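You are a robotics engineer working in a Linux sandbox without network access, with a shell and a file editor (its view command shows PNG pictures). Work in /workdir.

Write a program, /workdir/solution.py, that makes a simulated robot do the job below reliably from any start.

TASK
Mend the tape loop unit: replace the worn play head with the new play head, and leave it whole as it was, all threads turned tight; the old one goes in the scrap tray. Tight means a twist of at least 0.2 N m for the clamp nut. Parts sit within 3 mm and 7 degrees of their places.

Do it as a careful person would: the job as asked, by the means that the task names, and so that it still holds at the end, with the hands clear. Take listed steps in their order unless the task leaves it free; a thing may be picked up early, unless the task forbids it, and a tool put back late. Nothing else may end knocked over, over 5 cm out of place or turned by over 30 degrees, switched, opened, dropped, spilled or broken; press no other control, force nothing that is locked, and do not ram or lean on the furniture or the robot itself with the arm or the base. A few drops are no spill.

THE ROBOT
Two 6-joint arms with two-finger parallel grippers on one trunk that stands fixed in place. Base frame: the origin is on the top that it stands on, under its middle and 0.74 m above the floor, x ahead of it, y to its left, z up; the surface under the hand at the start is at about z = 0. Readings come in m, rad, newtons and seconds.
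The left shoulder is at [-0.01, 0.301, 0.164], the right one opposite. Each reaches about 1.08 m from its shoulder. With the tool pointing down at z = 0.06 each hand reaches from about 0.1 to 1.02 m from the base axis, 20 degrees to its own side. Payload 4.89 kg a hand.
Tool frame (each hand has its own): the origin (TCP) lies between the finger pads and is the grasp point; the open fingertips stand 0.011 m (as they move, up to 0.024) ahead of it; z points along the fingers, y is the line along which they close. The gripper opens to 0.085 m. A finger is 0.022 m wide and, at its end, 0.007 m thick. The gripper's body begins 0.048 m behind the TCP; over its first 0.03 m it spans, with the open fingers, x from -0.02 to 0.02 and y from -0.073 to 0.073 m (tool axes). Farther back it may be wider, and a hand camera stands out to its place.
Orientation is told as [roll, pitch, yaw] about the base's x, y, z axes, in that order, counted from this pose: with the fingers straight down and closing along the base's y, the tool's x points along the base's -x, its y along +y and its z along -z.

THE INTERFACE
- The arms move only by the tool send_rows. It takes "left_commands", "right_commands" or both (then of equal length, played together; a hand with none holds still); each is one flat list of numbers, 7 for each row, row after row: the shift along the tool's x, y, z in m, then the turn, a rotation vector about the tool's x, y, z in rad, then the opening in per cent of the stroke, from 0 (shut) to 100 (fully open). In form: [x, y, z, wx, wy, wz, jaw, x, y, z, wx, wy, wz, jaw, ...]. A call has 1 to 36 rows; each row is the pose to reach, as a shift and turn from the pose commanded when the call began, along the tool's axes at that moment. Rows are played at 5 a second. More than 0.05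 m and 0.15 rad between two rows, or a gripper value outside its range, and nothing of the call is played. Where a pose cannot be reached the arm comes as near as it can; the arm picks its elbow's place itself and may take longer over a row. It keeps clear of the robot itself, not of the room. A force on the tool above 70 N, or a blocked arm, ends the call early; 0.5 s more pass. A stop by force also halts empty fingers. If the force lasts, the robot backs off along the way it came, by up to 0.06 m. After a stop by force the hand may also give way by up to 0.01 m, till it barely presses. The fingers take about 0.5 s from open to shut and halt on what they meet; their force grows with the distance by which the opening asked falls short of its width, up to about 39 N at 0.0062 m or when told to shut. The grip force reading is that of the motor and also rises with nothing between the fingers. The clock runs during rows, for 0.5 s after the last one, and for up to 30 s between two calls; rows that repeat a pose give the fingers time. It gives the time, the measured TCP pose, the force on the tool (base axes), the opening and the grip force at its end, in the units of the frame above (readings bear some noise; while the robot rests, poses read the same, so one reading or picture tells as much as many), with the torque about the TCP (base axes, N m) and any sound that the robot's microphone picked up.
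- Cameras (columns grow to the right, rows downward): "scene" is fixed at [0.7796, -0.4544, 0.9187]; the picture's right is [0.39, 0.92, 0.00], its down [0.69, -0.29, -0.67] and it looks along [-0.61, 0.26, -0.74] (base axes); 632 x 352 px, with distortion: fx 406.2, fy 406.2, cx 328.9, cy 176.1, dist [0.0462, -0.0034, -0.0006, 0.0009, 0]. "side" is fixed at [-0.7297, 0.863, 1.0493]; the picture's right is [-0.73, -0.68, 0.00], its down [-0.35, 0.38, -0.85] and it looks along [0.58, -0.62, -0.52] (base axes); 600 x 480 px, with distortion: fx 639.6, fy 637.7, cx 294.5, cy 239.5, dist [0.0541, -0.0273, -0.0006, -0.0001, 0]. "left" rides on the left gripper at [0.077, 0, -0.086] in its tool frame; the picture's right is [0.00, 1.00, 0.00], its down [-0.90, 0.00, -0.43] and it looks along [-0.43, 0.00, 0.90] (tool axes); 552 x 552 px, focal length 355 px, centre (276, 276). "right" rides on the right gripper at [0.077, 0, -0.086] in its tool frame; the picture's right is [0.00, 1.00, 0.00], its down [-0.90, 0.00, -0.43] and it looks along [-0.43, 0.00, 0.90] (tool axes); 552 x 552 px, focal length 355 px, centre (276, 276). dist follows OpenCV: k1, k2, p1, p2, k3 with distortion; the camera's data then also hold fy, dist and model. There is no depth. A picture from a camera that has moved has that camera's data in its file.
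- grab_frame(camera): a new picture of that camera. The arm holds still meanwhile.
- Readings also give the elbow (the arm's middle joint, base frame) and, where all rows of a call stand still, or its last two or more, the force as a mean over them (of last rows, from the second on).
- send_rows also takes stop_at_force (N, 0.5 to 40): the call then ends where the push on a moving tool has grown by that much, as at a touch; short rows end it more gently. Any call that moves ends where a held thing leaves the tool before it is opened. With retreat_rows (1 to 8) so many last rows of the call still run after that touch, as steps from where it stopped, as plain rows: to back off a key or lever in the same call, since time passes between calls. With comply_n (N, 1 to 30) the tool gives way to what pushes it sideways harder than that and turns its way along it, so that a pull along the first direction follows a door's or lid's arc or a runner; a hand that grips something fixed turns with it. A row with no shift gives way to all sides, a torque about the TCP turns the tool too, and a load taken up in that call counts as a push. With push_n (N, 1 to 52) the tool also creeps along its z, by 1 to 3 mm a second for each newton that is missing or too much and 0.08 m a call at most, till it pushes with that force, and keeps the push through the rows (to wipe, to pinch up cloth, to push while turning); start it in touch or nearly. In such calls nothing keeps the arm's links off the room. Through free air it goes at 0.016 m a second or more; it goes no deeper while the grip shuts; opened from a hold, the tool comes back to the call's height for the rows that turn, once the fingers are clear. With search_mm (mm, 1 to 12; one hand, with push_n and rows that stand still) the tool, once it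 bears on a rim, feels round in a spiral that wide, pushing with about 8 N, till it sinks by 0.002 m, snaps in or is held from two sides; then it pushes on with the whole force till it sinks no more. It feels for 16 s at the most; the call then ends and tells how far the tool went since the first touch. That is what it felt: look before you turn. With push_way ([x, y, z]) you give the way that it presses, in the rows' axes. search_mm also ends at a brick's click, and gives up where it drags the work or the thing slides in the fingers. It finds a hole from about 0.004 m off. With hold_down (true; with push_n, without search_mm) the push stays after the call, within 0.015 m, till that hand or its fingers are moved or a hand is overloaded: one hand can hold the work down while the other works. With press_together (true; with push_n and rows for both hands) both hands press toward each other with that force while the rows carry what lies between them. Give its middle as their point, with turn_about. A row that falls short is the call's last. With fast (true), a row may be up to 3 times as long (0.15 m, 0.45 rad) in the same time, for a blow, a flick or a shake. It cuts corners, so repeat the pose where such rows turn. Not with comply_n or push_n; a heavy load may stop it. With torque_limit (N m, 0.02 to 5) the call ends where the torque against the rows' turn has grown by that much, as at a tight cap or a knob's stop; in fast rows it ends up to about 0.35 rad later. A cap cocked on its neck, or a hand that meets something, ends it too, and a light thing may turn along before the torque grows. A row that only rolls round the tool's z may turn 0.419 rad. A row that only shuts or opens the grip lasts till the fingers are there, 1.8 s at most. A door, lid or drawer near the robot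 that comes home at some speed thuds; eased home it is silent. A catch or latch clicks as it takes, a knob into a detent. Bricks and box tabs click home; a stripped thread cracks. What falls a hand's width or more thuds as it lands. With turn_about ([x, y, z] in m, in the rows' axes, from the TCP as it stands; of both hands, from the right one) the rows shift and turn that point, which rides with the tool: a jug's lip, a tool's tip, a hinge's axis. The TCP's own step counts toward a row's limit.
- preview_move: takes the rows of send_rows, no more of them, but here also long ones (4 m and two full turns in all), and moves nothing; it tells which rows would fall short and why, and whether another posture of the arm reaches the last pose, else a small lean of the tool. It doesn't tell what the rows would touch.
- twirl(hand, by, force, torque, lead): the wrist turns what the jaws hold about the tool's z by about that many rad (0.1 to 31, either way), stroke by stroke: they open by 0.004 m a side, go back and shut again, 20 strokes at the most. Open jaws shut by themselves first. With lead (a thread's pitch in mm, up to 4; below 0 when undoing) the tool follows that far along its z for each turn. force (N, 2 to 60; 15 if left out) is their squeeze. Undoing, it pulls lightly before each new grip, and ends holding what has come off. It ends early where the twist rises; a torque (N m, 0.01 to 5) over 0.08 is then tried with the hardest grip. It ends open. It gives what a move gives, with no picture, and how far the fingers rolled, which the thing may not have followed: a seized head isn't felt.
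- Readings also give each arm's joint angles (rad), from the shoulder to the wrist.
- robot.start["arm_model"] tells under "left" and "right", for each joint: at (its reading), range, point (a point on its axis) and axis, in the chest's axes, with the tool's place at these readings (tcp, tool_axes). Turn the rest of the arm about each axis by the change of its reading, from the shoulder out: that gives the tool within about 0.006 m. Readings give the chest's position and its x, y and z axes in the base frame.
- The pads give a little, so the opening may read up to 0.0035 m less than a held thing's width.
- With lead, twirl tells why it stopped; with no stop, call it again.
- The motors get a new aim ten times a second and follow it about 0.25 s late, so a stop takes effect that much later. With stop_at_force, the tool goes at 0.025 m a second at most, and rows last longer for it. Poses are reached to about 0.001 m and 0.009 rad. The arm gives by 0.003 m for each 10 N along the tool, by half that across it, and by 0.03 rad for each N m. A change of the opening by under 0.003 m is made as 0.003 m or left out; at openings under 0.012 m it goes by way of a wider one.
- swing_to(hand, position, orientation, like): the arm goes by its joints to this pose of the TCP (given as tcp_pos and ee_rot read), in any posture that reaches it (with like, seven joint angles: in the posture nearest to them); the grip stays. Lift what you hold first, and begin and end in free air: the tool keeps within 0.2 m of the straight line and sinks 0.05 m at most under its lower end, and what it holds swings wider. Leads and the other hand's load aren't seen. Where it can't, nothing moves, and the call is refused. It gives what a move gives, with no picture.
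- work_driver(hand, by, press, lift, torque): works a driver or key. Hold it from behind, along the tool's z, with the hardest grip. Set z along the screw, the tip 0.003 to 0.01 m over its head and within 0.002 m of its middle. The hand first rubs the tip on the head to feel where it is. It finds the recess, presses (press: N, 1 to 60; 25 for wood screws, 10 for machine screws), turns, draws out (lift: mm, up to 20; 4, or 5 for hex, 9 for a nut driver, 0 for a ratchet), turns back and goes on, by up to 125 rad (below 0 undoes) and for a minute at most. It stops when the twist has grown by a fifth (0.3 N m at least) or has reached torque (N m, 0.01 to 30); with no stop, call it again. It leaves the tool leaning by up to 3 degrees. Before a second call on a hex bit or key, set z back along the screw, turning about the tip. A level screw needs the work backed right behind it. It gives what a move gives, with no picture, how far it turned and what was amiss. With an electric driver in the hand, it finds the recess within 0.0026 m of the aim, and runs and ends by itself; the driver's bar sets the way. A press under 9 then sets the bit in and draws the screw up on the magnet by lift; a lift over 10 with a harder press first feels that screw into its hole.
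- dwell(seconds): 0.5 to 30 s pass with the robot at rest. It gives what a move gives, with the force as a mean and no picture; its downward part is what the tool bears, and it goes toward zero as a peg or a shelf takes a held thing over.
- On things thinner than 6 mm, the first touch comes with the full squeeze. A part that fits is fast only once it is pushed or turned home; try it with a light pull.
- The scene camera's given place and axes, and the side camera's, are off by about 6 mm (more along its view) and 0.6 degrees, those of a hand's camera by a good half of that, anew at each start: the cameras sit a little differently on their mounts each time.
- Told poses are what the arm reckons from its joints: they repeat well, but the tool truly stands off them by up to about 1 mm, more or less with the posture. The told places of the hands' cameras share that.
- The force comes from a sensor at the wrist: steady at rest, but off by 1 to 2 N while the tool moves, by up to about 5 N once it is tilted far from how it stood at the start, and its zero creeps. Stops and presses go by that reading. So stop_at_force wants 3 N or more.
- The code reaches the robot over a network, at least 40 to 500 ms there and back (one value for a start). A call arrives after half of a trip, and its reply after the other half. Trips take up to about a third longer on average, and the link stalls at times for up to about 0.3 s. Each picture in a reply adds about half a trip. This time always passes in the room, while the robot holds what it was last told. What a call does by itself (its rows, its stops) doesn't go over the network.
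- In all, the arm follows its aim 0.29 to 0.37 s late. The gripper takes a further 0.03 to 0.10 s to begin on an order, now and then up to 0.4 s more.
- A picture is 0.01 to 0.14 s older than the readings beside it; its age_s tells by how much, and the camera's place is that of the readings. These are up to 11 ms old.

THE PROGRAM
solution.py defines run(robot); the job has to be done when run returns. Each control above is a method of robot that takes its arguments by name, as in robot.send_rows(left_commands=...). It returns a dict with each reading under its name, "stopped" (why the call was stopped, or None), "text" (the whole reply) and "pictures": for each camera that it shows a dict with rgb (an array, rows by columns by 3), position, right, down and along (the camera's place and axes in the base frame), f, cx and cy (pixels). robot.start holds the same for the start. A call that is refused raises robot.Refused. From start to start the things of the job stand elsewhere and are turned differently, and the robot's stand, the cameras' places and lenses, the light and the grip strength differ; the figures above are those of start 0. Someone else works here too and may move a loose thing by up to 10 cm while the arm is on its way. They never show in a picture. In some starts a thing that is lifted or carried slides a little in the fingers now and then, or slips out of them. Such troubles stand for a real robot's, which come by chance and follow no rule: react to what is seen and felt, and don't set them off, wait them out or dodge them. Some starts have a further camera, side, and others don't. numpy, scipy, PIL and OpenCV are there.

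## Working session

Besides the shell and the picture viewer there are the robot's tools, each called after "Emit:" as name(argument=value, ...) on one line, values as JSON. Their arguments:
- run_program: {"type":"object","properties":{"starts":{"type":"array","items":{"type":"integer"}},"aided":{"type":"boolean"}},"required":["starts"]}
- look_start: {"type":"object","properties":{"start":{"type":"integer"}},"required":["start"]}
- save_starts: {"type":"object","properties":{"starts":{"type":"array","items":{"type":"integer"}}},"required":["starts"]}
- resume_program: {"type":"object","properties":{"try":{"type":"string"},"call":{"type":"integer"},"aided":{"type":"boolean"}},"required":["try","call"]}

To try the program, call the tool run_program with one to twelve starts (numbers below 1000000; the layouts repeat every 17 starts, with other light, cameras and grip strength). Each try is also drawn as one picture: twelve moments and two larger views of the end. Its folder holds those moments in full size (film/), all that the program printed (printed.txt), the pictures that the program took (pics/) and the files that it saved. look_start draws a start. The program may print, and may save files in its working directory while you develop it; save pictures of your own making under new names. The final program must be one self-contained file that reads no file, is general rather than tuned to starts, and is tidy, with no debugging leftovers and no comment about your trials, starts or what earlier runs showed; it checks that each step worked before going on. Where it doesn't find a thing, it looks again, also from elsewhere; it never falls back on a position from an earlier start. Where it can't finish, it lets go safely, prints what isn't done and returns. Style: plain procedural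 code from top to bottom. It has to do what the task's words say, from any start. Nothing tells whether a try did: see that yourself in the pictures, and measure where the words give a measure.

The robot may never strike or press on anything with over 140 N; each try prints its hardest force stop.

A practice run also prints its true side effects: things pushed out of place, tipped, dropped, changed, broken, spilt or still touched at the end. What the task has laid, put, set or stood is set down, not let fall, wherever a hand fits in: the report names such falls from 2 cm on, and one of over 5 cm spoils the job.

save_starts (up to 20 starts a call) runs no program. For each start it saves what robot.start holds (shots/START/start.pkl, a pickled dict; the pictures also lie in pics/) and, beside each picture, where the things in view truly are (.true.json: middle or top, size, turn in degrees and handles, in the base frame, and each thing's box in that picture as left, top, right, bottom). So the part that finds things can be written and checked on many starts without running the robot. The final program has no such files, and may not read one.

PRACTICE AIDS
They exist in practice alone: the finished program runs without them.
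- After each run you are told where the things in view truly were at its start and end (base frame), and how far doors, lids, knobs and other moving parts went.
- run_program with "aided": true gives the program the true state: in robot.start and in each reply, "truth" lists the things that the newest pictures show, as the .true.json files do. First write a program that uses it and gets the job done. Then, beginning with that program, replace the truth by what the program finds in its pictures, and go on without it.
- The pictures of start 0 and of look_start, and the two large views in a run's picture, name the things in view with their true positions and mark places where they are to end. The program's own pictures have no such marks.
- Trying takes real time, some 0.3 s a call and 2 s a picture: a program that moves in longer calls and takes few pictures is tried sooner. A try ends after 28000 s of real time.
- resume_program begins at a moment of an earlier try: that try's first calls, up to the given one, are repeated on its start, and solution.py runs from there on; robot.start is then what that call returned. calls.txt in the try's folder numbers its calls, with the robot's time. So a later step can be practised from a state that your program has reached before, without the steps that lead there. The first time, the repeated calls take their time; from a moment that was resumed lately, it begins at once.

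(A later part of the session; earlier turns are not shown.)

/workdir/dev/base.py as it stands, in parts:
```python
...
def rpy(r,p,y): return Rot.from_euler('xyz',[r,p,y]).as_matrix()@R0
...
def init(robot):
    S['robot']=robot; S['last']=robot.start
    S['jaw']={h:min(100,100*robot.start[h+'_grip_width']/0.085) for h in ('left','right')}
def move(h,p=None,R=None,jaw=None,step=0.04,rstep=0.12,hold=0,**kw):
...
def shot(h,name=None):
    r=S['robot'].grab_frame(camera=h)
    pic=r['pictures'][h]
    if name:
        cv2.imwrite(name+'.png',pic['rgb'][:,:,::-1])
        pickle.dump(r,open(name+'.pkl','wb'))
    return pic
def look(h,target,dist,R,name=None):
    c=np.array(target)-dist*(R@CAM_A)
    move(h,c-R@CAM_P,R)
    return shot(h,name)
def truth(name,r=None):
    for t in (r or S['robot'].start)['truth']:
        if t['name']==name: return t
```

View /tmp/z.png

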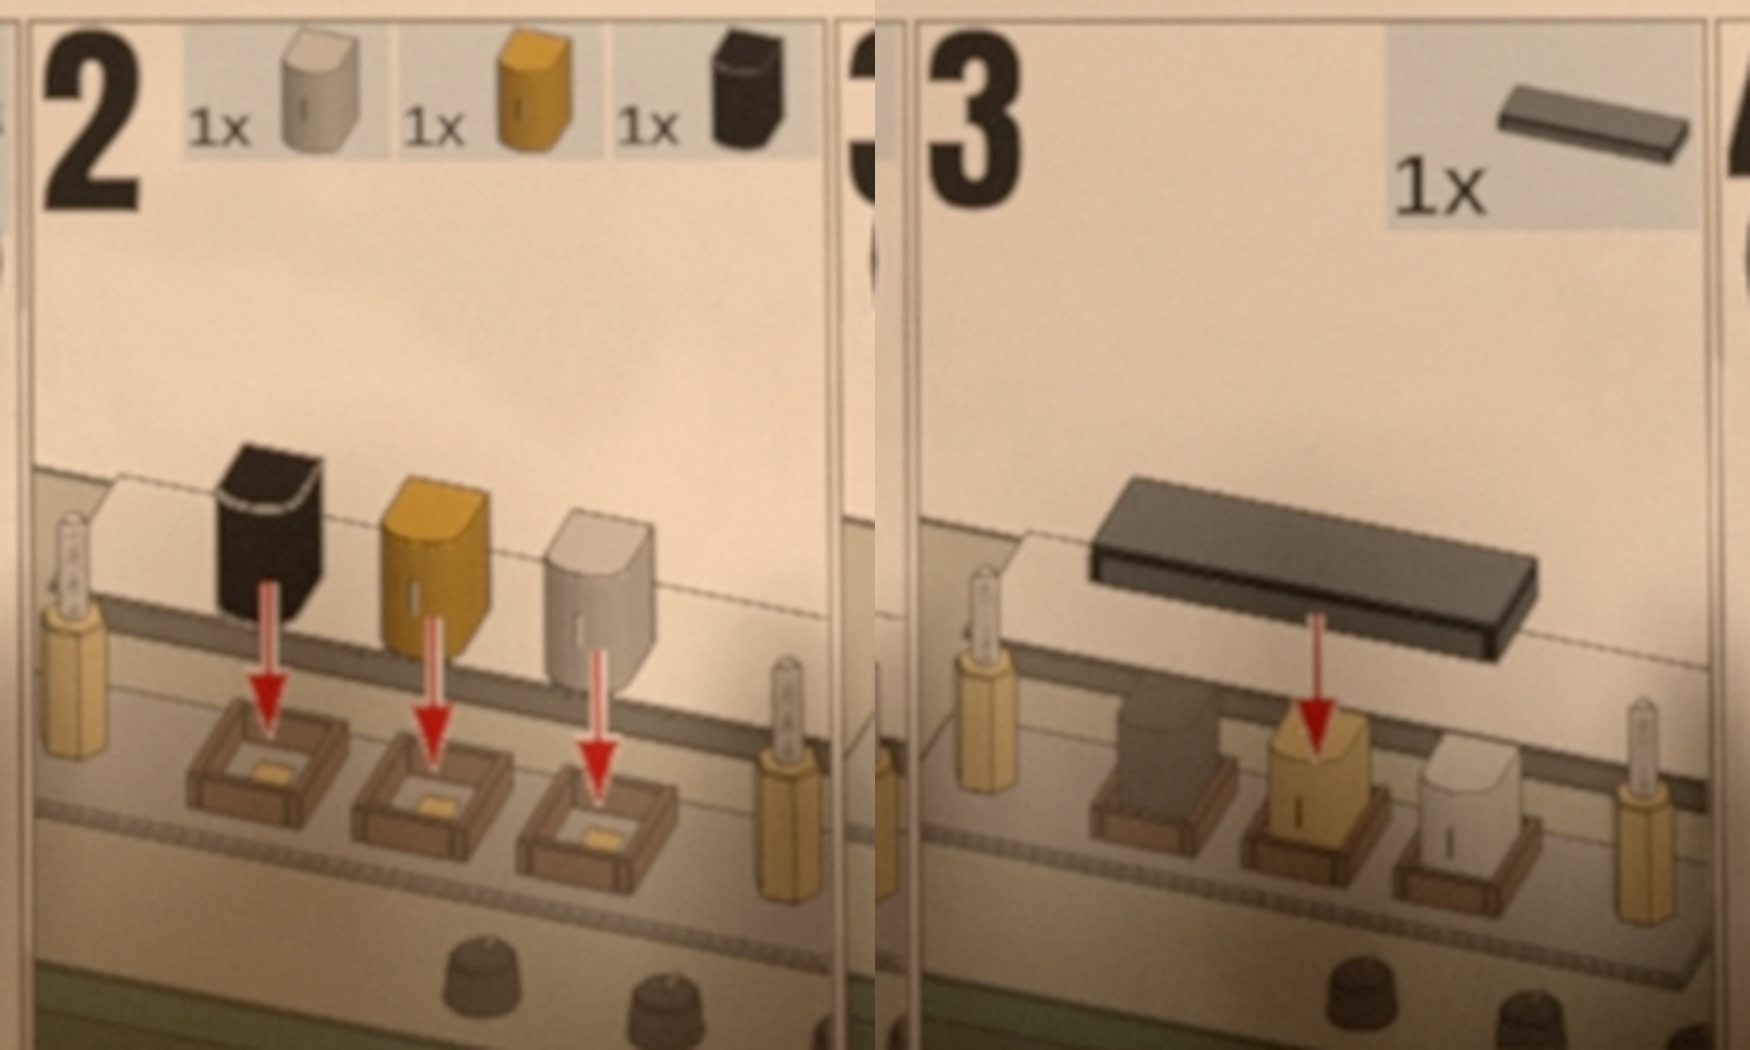

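View /tmp/u.png

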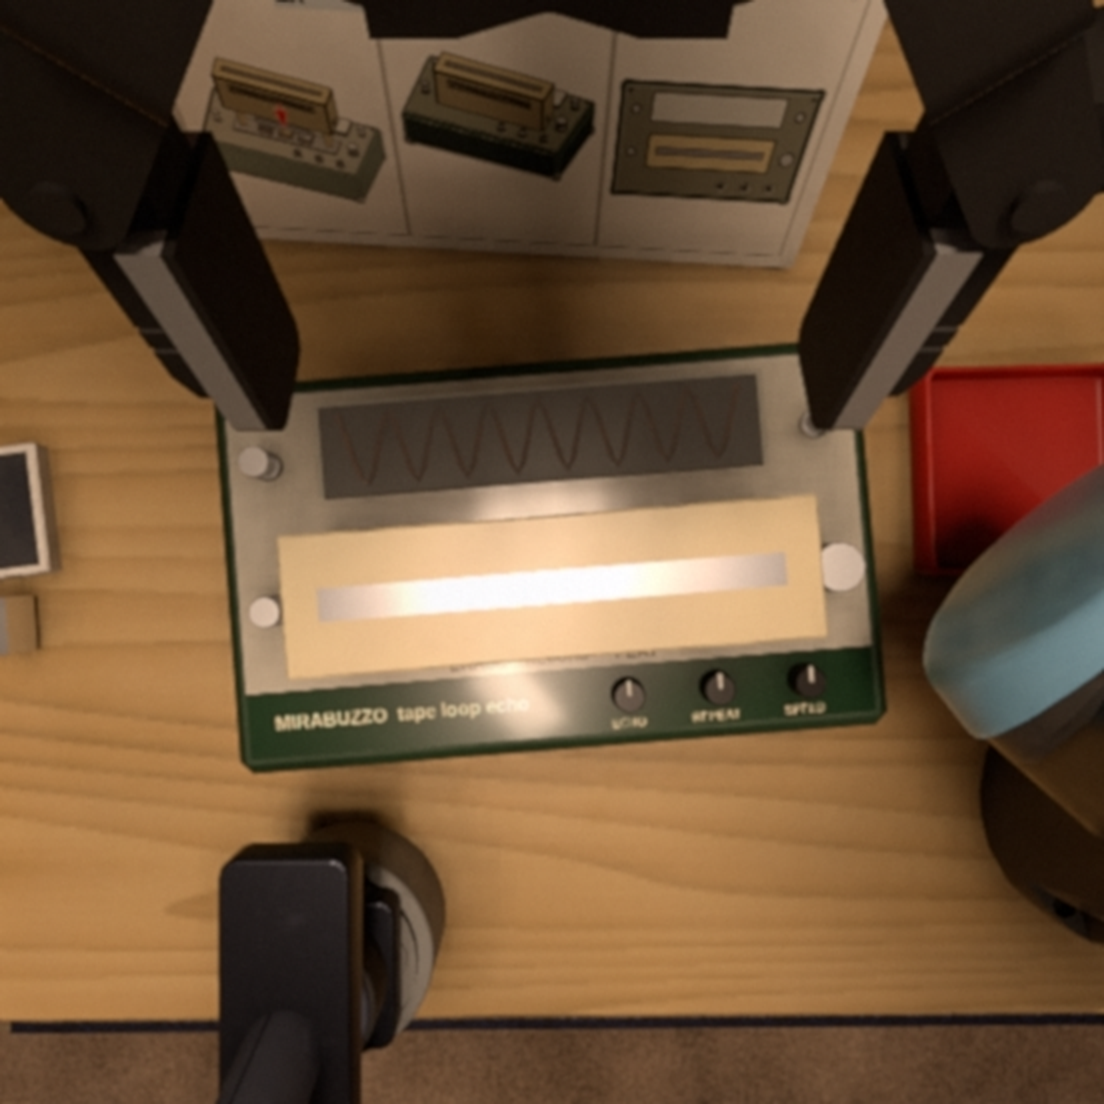

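View /tmp/lv.png

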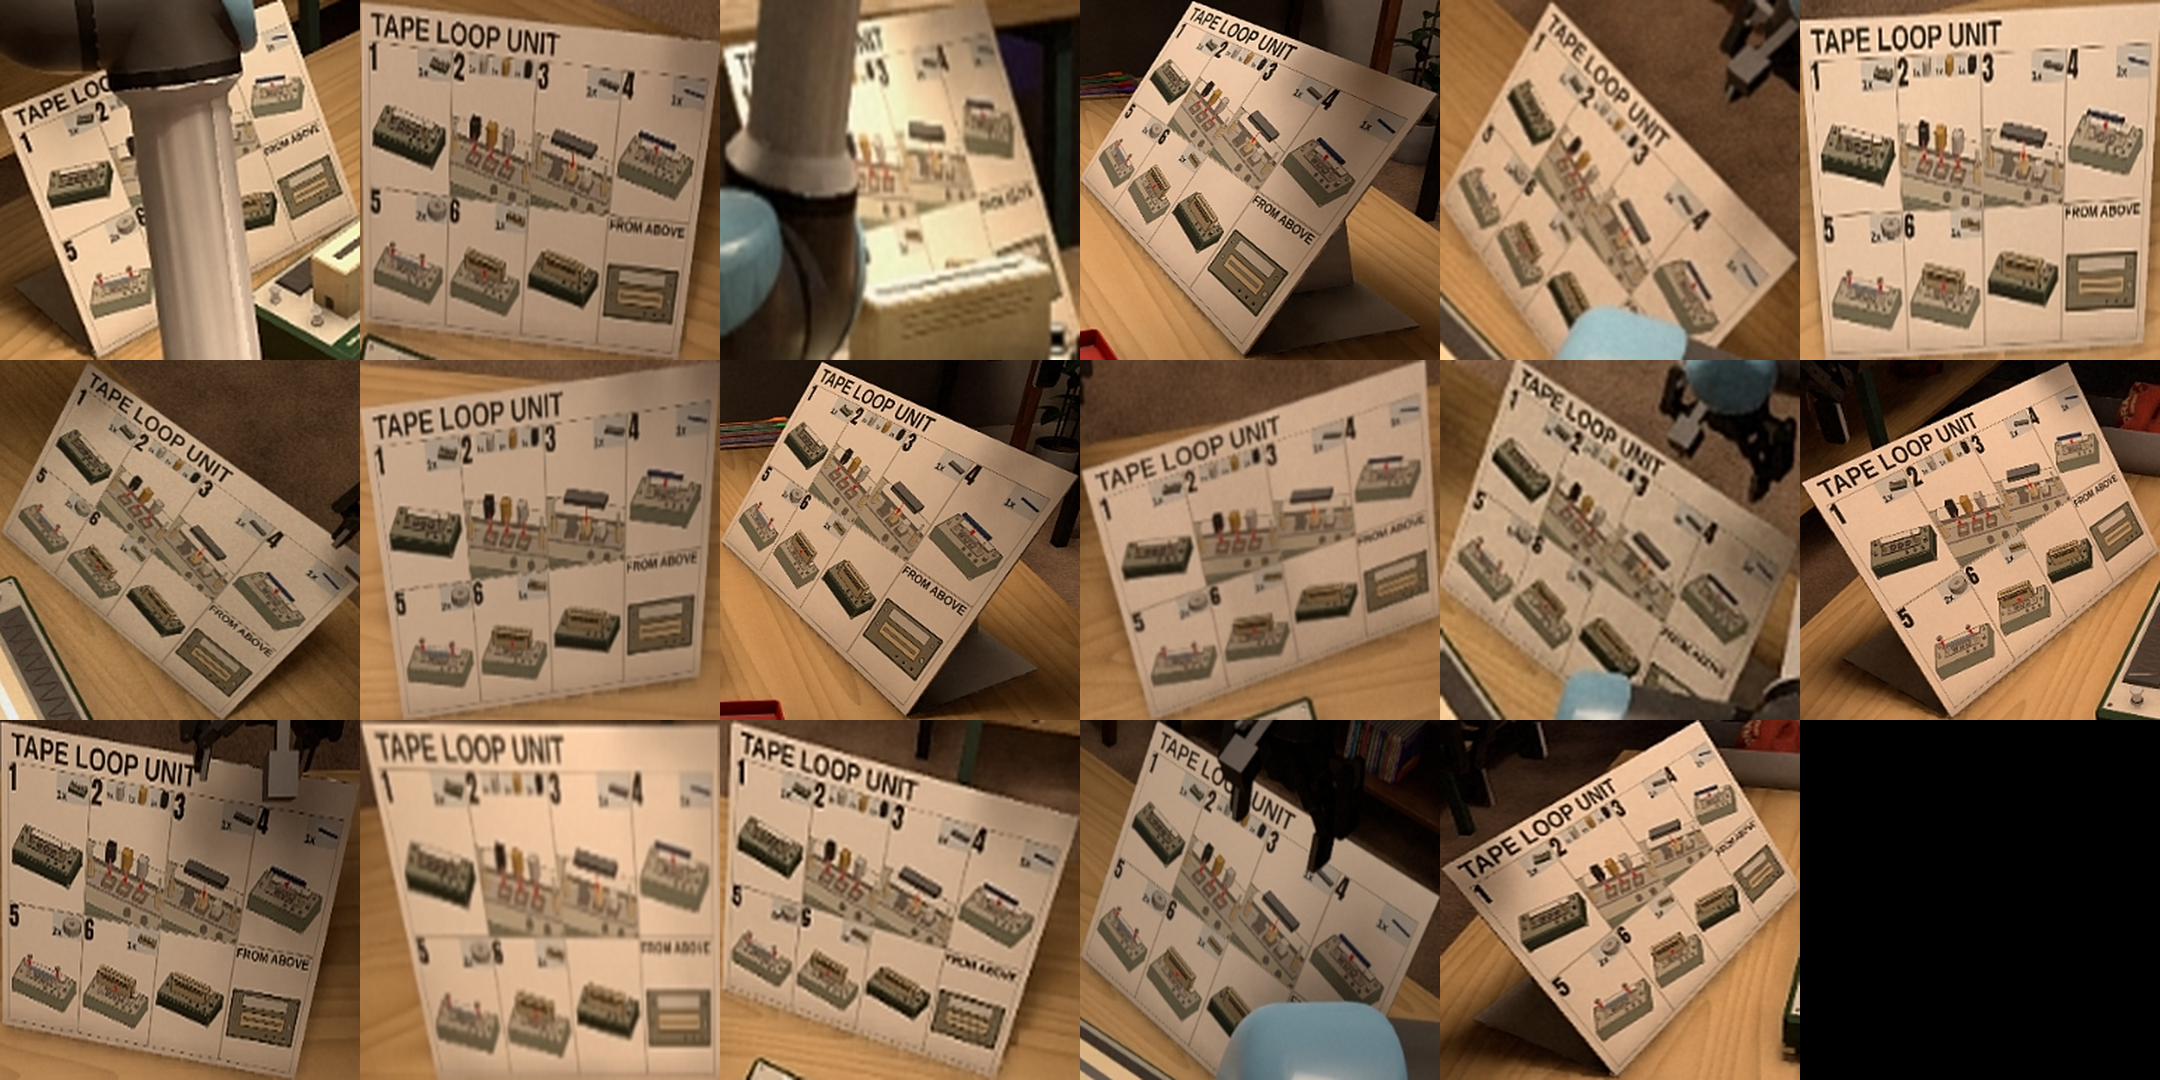

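```bash
cd /workdir; cat > dev/e2.py <<'EOF'
def run(robot):
    init(robot)
    h='left'
    N=truth('new play head'); n=np.array(N['centre'])
    C=truth('head cover'); c=np.array(C['centre']); yaw=np.radians(C['yaw']+90)
    move(h,[0.4,0.0,0.42],rpy(0,0,0))
    move(h,[0.25,0.1,0.30],rpy(0,0,0))
    for k in range(3): move(h,[0.25,0.1,0.30],rpy(0,0,0))
    look(h,c,0.2,rpy(0,0,yaw),'cov_a')
    look(h,c+[0,0.08,0],0.2,rpy(0,0,yaw-np.pi/2),'cov_b')
    R=rpy(0,0,yaw-np.pi/2)
    move(h,c+[0,0,0.09],R); move(h,c+[0,0,0.06],R)
    shot(h,'cov_c')
    move(h,c+[0,0,0.012],R,step=0.015,stop_at_force=8)
    r=move(h,c+[0,0,0.012],R,jaw=0,hold=4); print(r['text'])
    shot(h,'cov_d')
    for dz in (0.003,0.008,0.02,0.085):
        r=move(h,c+[0,0,0.012+dz],R,step=0.01)
    shot(h,'cov_e'); shot('scene','cov_e_scene')
    P=np.array([0.45,0.3,0.0325+0.012])
    move(h,[0.25,0.3,0.2],R)
    move(h,P+[0,0,0.1],rpy(0,0,0))
    move(h,P+[0,0,0.01],rpy(0,0,0))
    r=move(h,P+[0,0,-0.01],rpy(0,0,0),stop_at_force=4,step=0.003); print(r['text'])
    move(h,jaw=100,hold=2)
    move(h,P+[0,0,0.15],rpy(0,0,0))
    shot(h,'cov_f')
    move(h,[0.25,0.2,0.25],rpy(0,0,0))
    look(h,c,0.25,rpy(0,0.44,yaw),'in_top')
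    look(h,c,0.18,rpy(0,0.0,yaw),'in_a')
    look(h,c,0.18,rpy(0,-0.4,yaw),'in_b')
    look(h,c+[0,0.04,0],0.18,rpy(0,0.0,yaw-np.pi/2),'in_c')
    r=robot.grab_frame(camera='left'); print(r.get('truth'))
    move(h,[0.25,0.15,0.25],rpy(0,0,0))
    for i,y in enumerate([0,-np.pi/2,-np.pi,np.pi/2]):
        look(h,n,0.17,rpy(0,0,y),f'new_{i}')
        if i==2: move(h,None,rpy(0,0,-np.pi/2)); move(h,None,rpy(0,0,0))
EOF
cat dev/base.py dev/e2.py > solution.py
```

```text
(no output)
```

Emit:
run_program(starts=[0], aided=true)

```text
start 0: the program ran to its end; ended at 76 s after 49 calls; force stops 0; side effects: none; picture: runs/003_start0/film.png
truly, at the start (base frame, m): tape loop unit middle [0.196, -0.108, 0.066], turned -86.0 degrees; new play head middle [0.16, 0.183, 0.011], turned -86.0 degrees; head cover middle [0.184, -0.109, 0.105], turned -86.0 degrees; echo scrap top [0.24, -0.363, 0.004], turned -89.0 degrees; echo leaflet middle [0.463, -0.039, 0.133], turned -94.0 degrees; red kids t-shirt middle [0.452, -0.618, 0.044], its own corners (two of the hem, then the upper outer ends) [[0.446, -0.558, 0.01], [0.46, -0.619, 0.006], [0.349, -0.661, 0.005], [0.534, -0.571, 0.005]], the middle of its top edge [0.422, -0.663, 0.009], 16% lying open; merch bin middle [0.44, -0.613, 0.043], turned -90.0 degrees
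truly, at the end (base frame, m): tape loop unit middle [0.196, -0.108, 0.066], turned -86.0 degrees; new play head middle [0.16, 0.183, 0.011], turned -86.0 degrees; head shield middle [0.184, -0.109, 0.103], turned -86.0 degrees; clamp bar middle [0.184, -0.109, 0.113], turned -86.0 degrees; clamp nut middle [0.178, -0.031, 0.124], turned -86.0 degrees; clamp nut middle [0.189, -0.187, 0.124], turned -86.0 degrees; head cover middle [0.45, 0.3, 0.033], turned 0.0 degrees; echo scrap top [0.24, -0.363, 0.004], turned -89.0 degrees; spare head pad middle [0.22, 0.2, 0.006], turned -83.0 degrees; purple mini plug middle [0.242, 0.407, 0.014], turned 90.0 degrees; red mini plug middle [0.242, 0.439, 0.014], turned 90.0 degrees; green mini plug middle [0.242, 0.471, 0.014], turned 90.0 degrees; red kids t-shirt middle [0.452, -0.618, 0.044], its own corners (two of the hem, then the upper outer ends) [[0.446, -0.558, 0.01], [0.46, -0.619, 0.006], [0.349, -0.661, 0.005], [0.534, -0.571, 0.005]], the middle of its top edge [0.422, -0.663, 0.009], 16% lying open; purple mini lead middle [0.395, 0.407, 0.011]; merch bin middle [0.44, -0.613, 0.043], turned -90.0 degrees; orange mini plug middle [0.242, 0.503, 0.014], turned 90.0 degrees
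}, {'name': 'clamp nut', 'centre': [0.178, -0.031, 0.124], 'size': [0.025, 0.025, 0.013], 'yaw': -86.0, 'tilt': 0, 'foot_top_z': [0.117, 0.13]}, {'name': 'clamp nut', 'centre': [0.189, -0.187, 0.124], 'size': [0.025, 0.025, 0.013], 'yaw': -86.0, 'tilt': 0, 'foot_top_z': [0.117, 0.13]}, {'name': 'head cover', 'centre': [0.45, 0.3, 0.033], 'size': [0.197, 0.052, 0.065], 'yaw': 0.0, 'tilt': 0, 'foot_top_z': [0.0, 0.065]}, {'name': 'echo scrap', 'top': [0.24, -0.363, 0.004], 'size': [0.104, 0.104], 'yaw': -89.0}, {'name': 'echo leaflet', 'centre': [0.463, -0.039, 0.133], 'size': [0.42, 0.193, 0.265], 'yaw': -94.0, 'tilt': 0, 'foot_top_z': [0.0, 0.265]}, {'name': 'red kids t-shirt', 'centre': [0.452, -0.618, 0.044], 'corners': [[0.337, -0.662, 0.014], [0.53, -0.668, 0.008], [0.544, -0.555, 0.013], [0.364, -0.596, 0.01]], 'top_z': 0.138, 'own_corners': [[0.446, -0.558, 0.01], [0.46, -0.619, 0.006], [0.349, -0.661, 0.005], [0.534, -0.571, 0.005]], 'lies_open': 0.16, 'neck': [0.422, -0.663, 0.009]}, {'name': 'spare head pad', 'centre': [0.22, 0.2, 0.006], 'size': [0.07, 0.07, 0.012], 'yaw': -83.0, 'tilt': 0, 'foot_top_z': [0.0, 0.012]}, {'name': 'merch bin', 'centre': [0.44, -0.613, 0.043], 'size': [0.126, 0.3, 0.085], 'yaw': -90.0, 'tilt': 0, 'foot_top_z': [0.0, 0.085]}, {'name': 'scrap tray', 'centre': [0.24, -0.363, 0.011], 'size': [0.11, 0.11, 0.022], 'yaw': -89.0, 'tilt': 0, 'foot_top_z': [0.0, 0.022]}]
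left move -> [0.25 0.15 0.25] at [0.2495 0.1498 0.2504] rot [0.002, 0.004, 0.005] F [-0.6, -0.5, -0.4] T [0.09, -0.11, -0.01] w 0.0852 stop None t 55.5
left move -> [0.1638 0.183  0.0784] at [0.1646 0.1835 0.0787] rot [0.004, -0.004, -0.005] F [-0.1, -0.1, -0.1] T [0.05, -0.03, 0.02] w 0.0852 stop None t 57.3
left move -> [0.16   0.1792 0.0784] at [0.1603 0.1791 0.0781] rot [0.0, -0.004, -1.571] F [-0.6, 0.0, -0.4] T [0.03, -0.1, 0.01] w 0.0852 stop None t 61.1
left move -> [0.1562 0.183  0.0784] at [0.1565 0.1828 0.079 ] rot [0.0, -0.005, -3.142] F [-0.2, -0.2, -0.3] T [0.05, -0.04, 0.0] w 0.0852 stop None t 65.0
left move -> [0.1565 0.1828 0.079 ] at [0.1562 0.183  0.0786] rot [0.0, 0.0, -1.571] F [0.0, -0.4, 0.0] T [0.08, -0.01, 0.01] w 0.0852 stop None t 68.8
left move -> [0.1562 0.183  0.0786] at [0.1559 0.1831 0.0781] rot [0.002, 0.0, 0.0] F [-0.1, -0.2, 0.1] T [0.07, -0.03, 0.02] w 0.0852 stop None t 72.4
left move -> [0.16   0.1868 0.0784] at [0.1598 0.1866 0.0782] rot [0.0, 0.0, 1.576] F [-0.6, -0.3, 0.3] T [0.07, -0.1, 0.0] w 0.0852 stop None t 76.0
```

```bash
cd /workdir; cat > dev/mont.py <<'EOF'
import sys
from PIL import Image
# usage: mont.py out cols size rot files...
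out,cols,size,rot=sys.argv[1],int(sys.argv[2]),int(sys.argv[3]),int(sys.argv[4]); fs=sys.argv[5:]
rows=(len(fs)+cols-1)//cols
W=Image.new('RGB',(cols*size,rows*size))
for i,f in enumerate(fs):
    crop=None
    if ':' in f: f,c=f.split(':'); crop=tuple(int(x) for x in c.split(','))
    im=Image.open(f).convert('RGB')
    if crop: im=im.crop(crop)
    im=im.rotate(rot); s=size/max(im.size)
    W.paste(im.resize((int(im.size[0]*s),int(im.size[1]*s)),Image.LANCZOS),((i%cols)*size,(i//cols)*size))
W.save(out)
EOF
cd runs/003_start0; grep -v "^\[" printed.txt | grep "move\|sound\|click" | cut -c1-220; grep "^\[" printed.txt | cut -c1-1100; cat calls.txt | tr '\n' ';'; python3 ../../dev/mont.py /tmp/a.png 2 800 180 in_top.png in_a.png in_b.png in_c.png;  python3 ../../dev/mont.py /tmp/b.png 2 600 180 new_0.png:176,176,376,376 new_1.png:176,176,376,376 new_2.png:176,176,376,376 new_3.png:176,176,376,376; python3 ../../dev/mont.py /tmp/c.png 3 552 180 cov_a.png cov_b.png cov_c.png cov_d.png cov_e.png cov_f.png
```

```text
left move -> [0.4  0.   0.42] at [0.3997 0.0007 0.4206] rot [0.0, -0.002, 0.0] F [-0.4, -0.3, 0.0] T [0.07, -0.04, -0.03] w 0.0852 stop None t 1.8
left move -> [0.25 0.1  0.3 ] at [0.2502 0.0994 0.2996] rot [0.0, 0.0, 0.0] F [0.4, -0.3, -0.1] T [0.07, 0.04, 0.02] w 0.0852 stop None t 3.8
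left move -> [0.25 0.1  0.3 ] at [0.2501 0.1003 0.3006] rot [0.0, 0.0, 0.0] F [-0.1, -0.7, 0.0] T [0.13, -0.03, 0.02] w 0.0852 stop None t 4.8
left move -> [0.25 0.1  0.3 ] at [0.2501 0.1002 0.3006] rot [0.0, 0.0, 0.0] F [0.3, -0.8, -0.2] T [0.15, 0.01, 0.02] w 0.0852 stop None t 5.8
left move -> [0.25 0.1  0.3 ] at [0.2495 0.0995 0.299 ] rot [0.0, 0.0, 0.0] F [0.1, -0.4, -0.2] T [0.07, 0.01, 0.0] w 0.0852 stop None t 6.8
left move -> [ 0.1749 -0.1096  0.1995] at [ 0.1748 -0.1093  0.2001] rot [0.005, 0.003, 0.072] F [0.2, -0.5, -0.1] T [0.09, 0.03, 0.0] w 0.0852 stop None t 9.0
left move -> [ 0.1834 -0.0199  0.1995] at [ 0.184  -0.0198  0.1989] rot [0.0, -0.005, -1.505] F [0.1, -0.9, -0.2] T [0.16, -0.01, -0.01] w 0.0852 stop None t 12.8
left move -> [ 0.184 -0.109  0.195] at [ 0.1835 -0.1088  0.1946] rot [0.0, 0.0, -1.495] F [-0.4, 0.0, -0.1] T [0.04, -0.05, -0.01] w 0.0852 stop None t 14.7
left move -> [ 0.184 -0.109  0.165] at [ 0.1845 -0.1095  0.1652] rot [0.0, 0.002, -1.503] F [-0.1, -0.3, -0.3] T [0.06, -0.02, 0.0] w 0.0852 stop None t 15.7
left move -> [ 0.184 -0.109  0.117] at [ 0.1837 -0.1091  0.1172] rot [0.0, 0.0, -1.503] F [-0.7, -0.2, 0.4] T [0.04, -0.11, 0.02] w 0.0852 stop None t 18.6
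left move -> [ 0.184 -0.109  0.117] at [ 0.1836 -0.1091  0.1176] rot [0.0, 0.0, -1.503] F [-0.2, 1.5, 4.4] T [0.0, 0.21, 0.18] w 0.0524 stop None t 20.4
left move -> [ 0.184 -0.109  0.12 ] at [ 0.1836 -0.1091  0.1176] rot [0.0, 0.0, -1.503] F [-3.4, -2.8, -3.2] T [-0.02, 0.2, 0.16] w 0.0524 stop None t 21.7
left move -> [ 0.184 -0.109  0.125] at [ 0.1852 -0.1083  0.1262] rot [0.0, 0.002, -1.494] F [0.1, -0.4, -2.0] T [0.07, -0.01, 0.0] w 0.0524 stop None t 22.7
left move -> [ 0.184 -0.109  0.137] at [ 0.1839 -0.1093  0.138 ] rot [0.0, 0.0, -1.503] F [-0.2, -0.6, -1.7] T [0.11, -0.05, 0.0] w 0.0524 stop None t 23.9
left move -> [ 0.184 -0.109  0.202] at [ 0.1836 -0.1094  0.2018] rot [0.0, 0.0, -1.503] F [0.2, -0.4, -1.5] T [0.07, 0.01, -0.01] w 0.0524 stop None t 26.1
left move -> [0.25 0.3  0.2 ] at [0.2488 0.3005 0.1986] rot [0.0, 0.0, -1.503] F [0.2, -0.7, -1.5] T [0.13, 0.01, -0.03] w 0.0524 stop None t 29.6
left move -> [0.45   0.3    0.1445] at [0.4508 0.301  0.1446] rot [-0.005, -0.002, 0.002] F [-0.8, -0.1, -0.8] T [0.04, -0.15, 0.01] w 0.0524 stop None t 33.0
left move -> [0.45   0.3    0.0545] at [0.4499 0.3001 0.0544] rot [0.002, -0.002, 0.0] F [-0.4, -0.6, -0.3] T [0.09, -0.07, 0.02] w 0.0524 stop None t 34.5
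left move -> [0.45   0.3    0.0345] at [0.4501 0.2998 0.0453] rot [0.0, -0.002, 0.0] F [-0.3, -0.2, 0.1] T [0.01, -0.11, 0.0] w 0.0524 stop stopped in row 6 (left hand): the force on the tool changed by as much as was as
left move -> [0.4501 0.2998 0.0453] at [0.4502 0.2998 0.0453] rot [0.0, -0.002, 0.0] F [-0.4, -0.2, -0.2] T [0.05, -0.06, 0.01] w 0.0852 stop None t 38.0
left move -> [0.45   0.3    0.1945] at [0.45   0.3    0.1946] rot [0.004, 0.003, 0.002] F [-0.2, -0.4, -0.5] T [0.09, -0.03, -0.03] w 0.0852 stop None t 39.6
left move -> [0.25 0.2  0.25] at [0.2501 0.2008 0.2508] rot [0.0, 0.0, 0.0] F [-0.1, -0.1, -0.5] T [0.04, -0.02, 0.01] w 0.0852 stop None t 41.8
left move -> [ 0.2156 -0.1068  0.2444] at [ 0.2153 -0.1077  0.2452] rot [0.003, 0.44, 0.072] F [-0.2, 0.3, -0.3] T [-0.04, 0.0, 0.04] w 0.0852 stop None t 44.3
left move -> [ 0.1835 -0.109   0.1814] at [ 0.1837 -0.1089  0.1821] rot [-0.009, 0.001, 0.073] F [-0.2, 0.1, 0.0] T [0.03, -0.04, 0.01] w 0.0852 stop None t 46.1
left move -> [ 0.1538 -0.1111  0.1752] at [ 0.1543 -0.1114  0.1749] rot [0.002, -0.396, 0.066] F [-0.6, -0.8, 0.2] T [0.15, -0.07, 0.04] w 0.0852 stop None t 47.9
left move -> [ 0.184  -0.0685  0.1814] at [ 0.1831 -0.0681  0.1814] rot [0.005, -0.002, -1.503] F [0.2, -0.8, 0.0] T [0.12, 0.03, 0.0] w 0.0852 stop None t 51.7
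left move -> [0.25 0.15 0.25] at [0.2495 0.1498 0.2504] rot [0.002, 0.004, 0.005] F [-0.6, -0.5, -0.4] T [0.09, -0.11, -0.01] w 0.0852 stop None t 55.5
left move -> [0.1638 0.183  0.0784] at [0.1646 0.1835 0.0787] rot [0.004, -0.004, -0.005] F [-0.1, -0.1, -0.1] T [0.05, -0.03, 0.02] w 0.0852 stop None t 57.3
left move -> [0.16   0.1792 0.0784] at [0.1603 0.1791 0.0781] rot [0.0, -0.004, -1.571] F [-0.6, 0.0, -0.4] T [0.03, -0.1, 0.01] w 0.0852 stop None t 61.1
left move -> [0.1562 0.183  0.0784] at [0.1565 0.1828 0.079 ] rot [0.0, -0.005, -3.142] F [-0.2, -0.2, -0.3] T [0.05, -0.04, 0.0] w 0.0852 stop None t 65.0
left move -> [0.1565 0.1828 0.079 ] at [0.1562 0.183  0.0786] rot [0.0, 0.0, -1.571] F [0.0, -0.4, 0.0] T [0.08, -0.01, 0.01] w 0.0852 stop None t 68.8
left move -> [0.1562 0.183  0.0786] at [0.1559 0.1831 0.0781] rot [0.002, 0.0, 0.0] F [-0.1, -0.2, 0.1] T [0.07, -0.03, 0.02] w 0.0852 stop None t 72.4
left move -> [0.16   0.1868 0.0784] at [0.1598 0.1866 0.0782] rot [0.0, 0.0, 1.576] F [-0.6, -0.3, 0.3] T [0.07, -0.1, 0.0] w 0.0852 stop None t 76.0
[{'name': 'tape loop unit', 'centre': [0.196, -0.108, 0.066], 'size': [0.3, 0.18, 0.132], 'yaw': -86.0, 'tilt': 0, 'foot_top_z': [0.0, 0.132]}, {'name': 'new play head', 'centre': [0.16, 0.183, 0.011], 'size': [0.018, 0.022, 0.03], 'yaw': -86.0, 'tilt': 90, 'foot_top_z': [-0.001, 0.023]}, {'name': 'head shield', 'centre': [0.184, -0.109, 0.103], 'size': [0.097, 0.029, 0.011], 'yaw': -86.0, 'tilt': 0, 'foot_top_z': [0.097, 0.108]}, {'name': 'clamp bar', 'centre': [0.184, -0.109, 0.113], 'size': [0.178, 0.018, 0.009], 'yaw': -86.0, 'tilt': 0, 'foot_top_z': [0.108, 0.117]}, {'name': 'clamp nut', 'centre': [0.178, -0.031, 0.124], 'size': [0.025, 0.025, 0.013], 'yaw': -86.0, 'tilt': 0, 'foot_top_z': [0.117, 0.13]}, {'name':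 'clamp nut', 'centre': [0.189, -0.187, 0.124], 'size': [0.025, 0.025, 0.013], 'yaw': -86.0, 'tilt': 0, 'foot_top_z': [0.117, 0.13]}, {'name': 'head cover', 'centre': [0.45, 0.3, 0.033], 'size': [0.197, 0.052, 0.065], 'yaw': 0.0, 'tilt': 0, 'foot_top_z': [0.0, 0.065]}, {'name': 'echo scrap', 'top': [0.24, -0.363, 0.004], 'size': [0.104, 0.104], 'yaw': -89.0}, {'name': '
1 1.8 s send_rows;2 3.8 s send_rows;3 4.8 s send_rows;4 5.8 s send_rows;5 6.8 s send_rows;6 9.0 s send_rows;7 9.2 s grab_frame;8 12.8 s send_rows;9 13.0 s grab_frame;10 14.7 s send_rows;11 15.7 s send_rows;12 15.9 s grab_frame;13 18.6 s send_rows;14 20.4 s send_rows;15 20.6 s grab_frame;16 21.7 s send_rows;17 22.7 s send_rows;18 23.9 s send_rows;19 26.1 s send_rows;20 26.3 s grab_frame;21 26.5 s grab_frame;22 29.6 s send_rows;23 33.0 s send_rows;24 34.5 s send_rows;25 36.4 s send_rows;26 38.0 s send_rows;27 39.6 s send_rows;28 39.8 s grab_frame;29 41.8 s send_rows;30 44.3 s send_rows;31 44.4 s grab_frame;32 46.1 s send_rows;33 46.2 s grab_frame;34 47.9 s send_rows;35 48.0 s grab_frame;36 51.7 s send_rows;37 51.9 s grab_frame;38 52.1 s grab_frame;39 55.5 s send_rows;40 57.3 s send_rows;41 57.4 s grab_frame;42 61.1 s send_rows;43 61.3 s grab_frame;44 65.0 s send_rows;45 65.1 s grab_frame;46 68.8 s send_rows;47 72.4 s send_rows;48 76.0 s send_rows;49 76.2 s grab_frame;
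```

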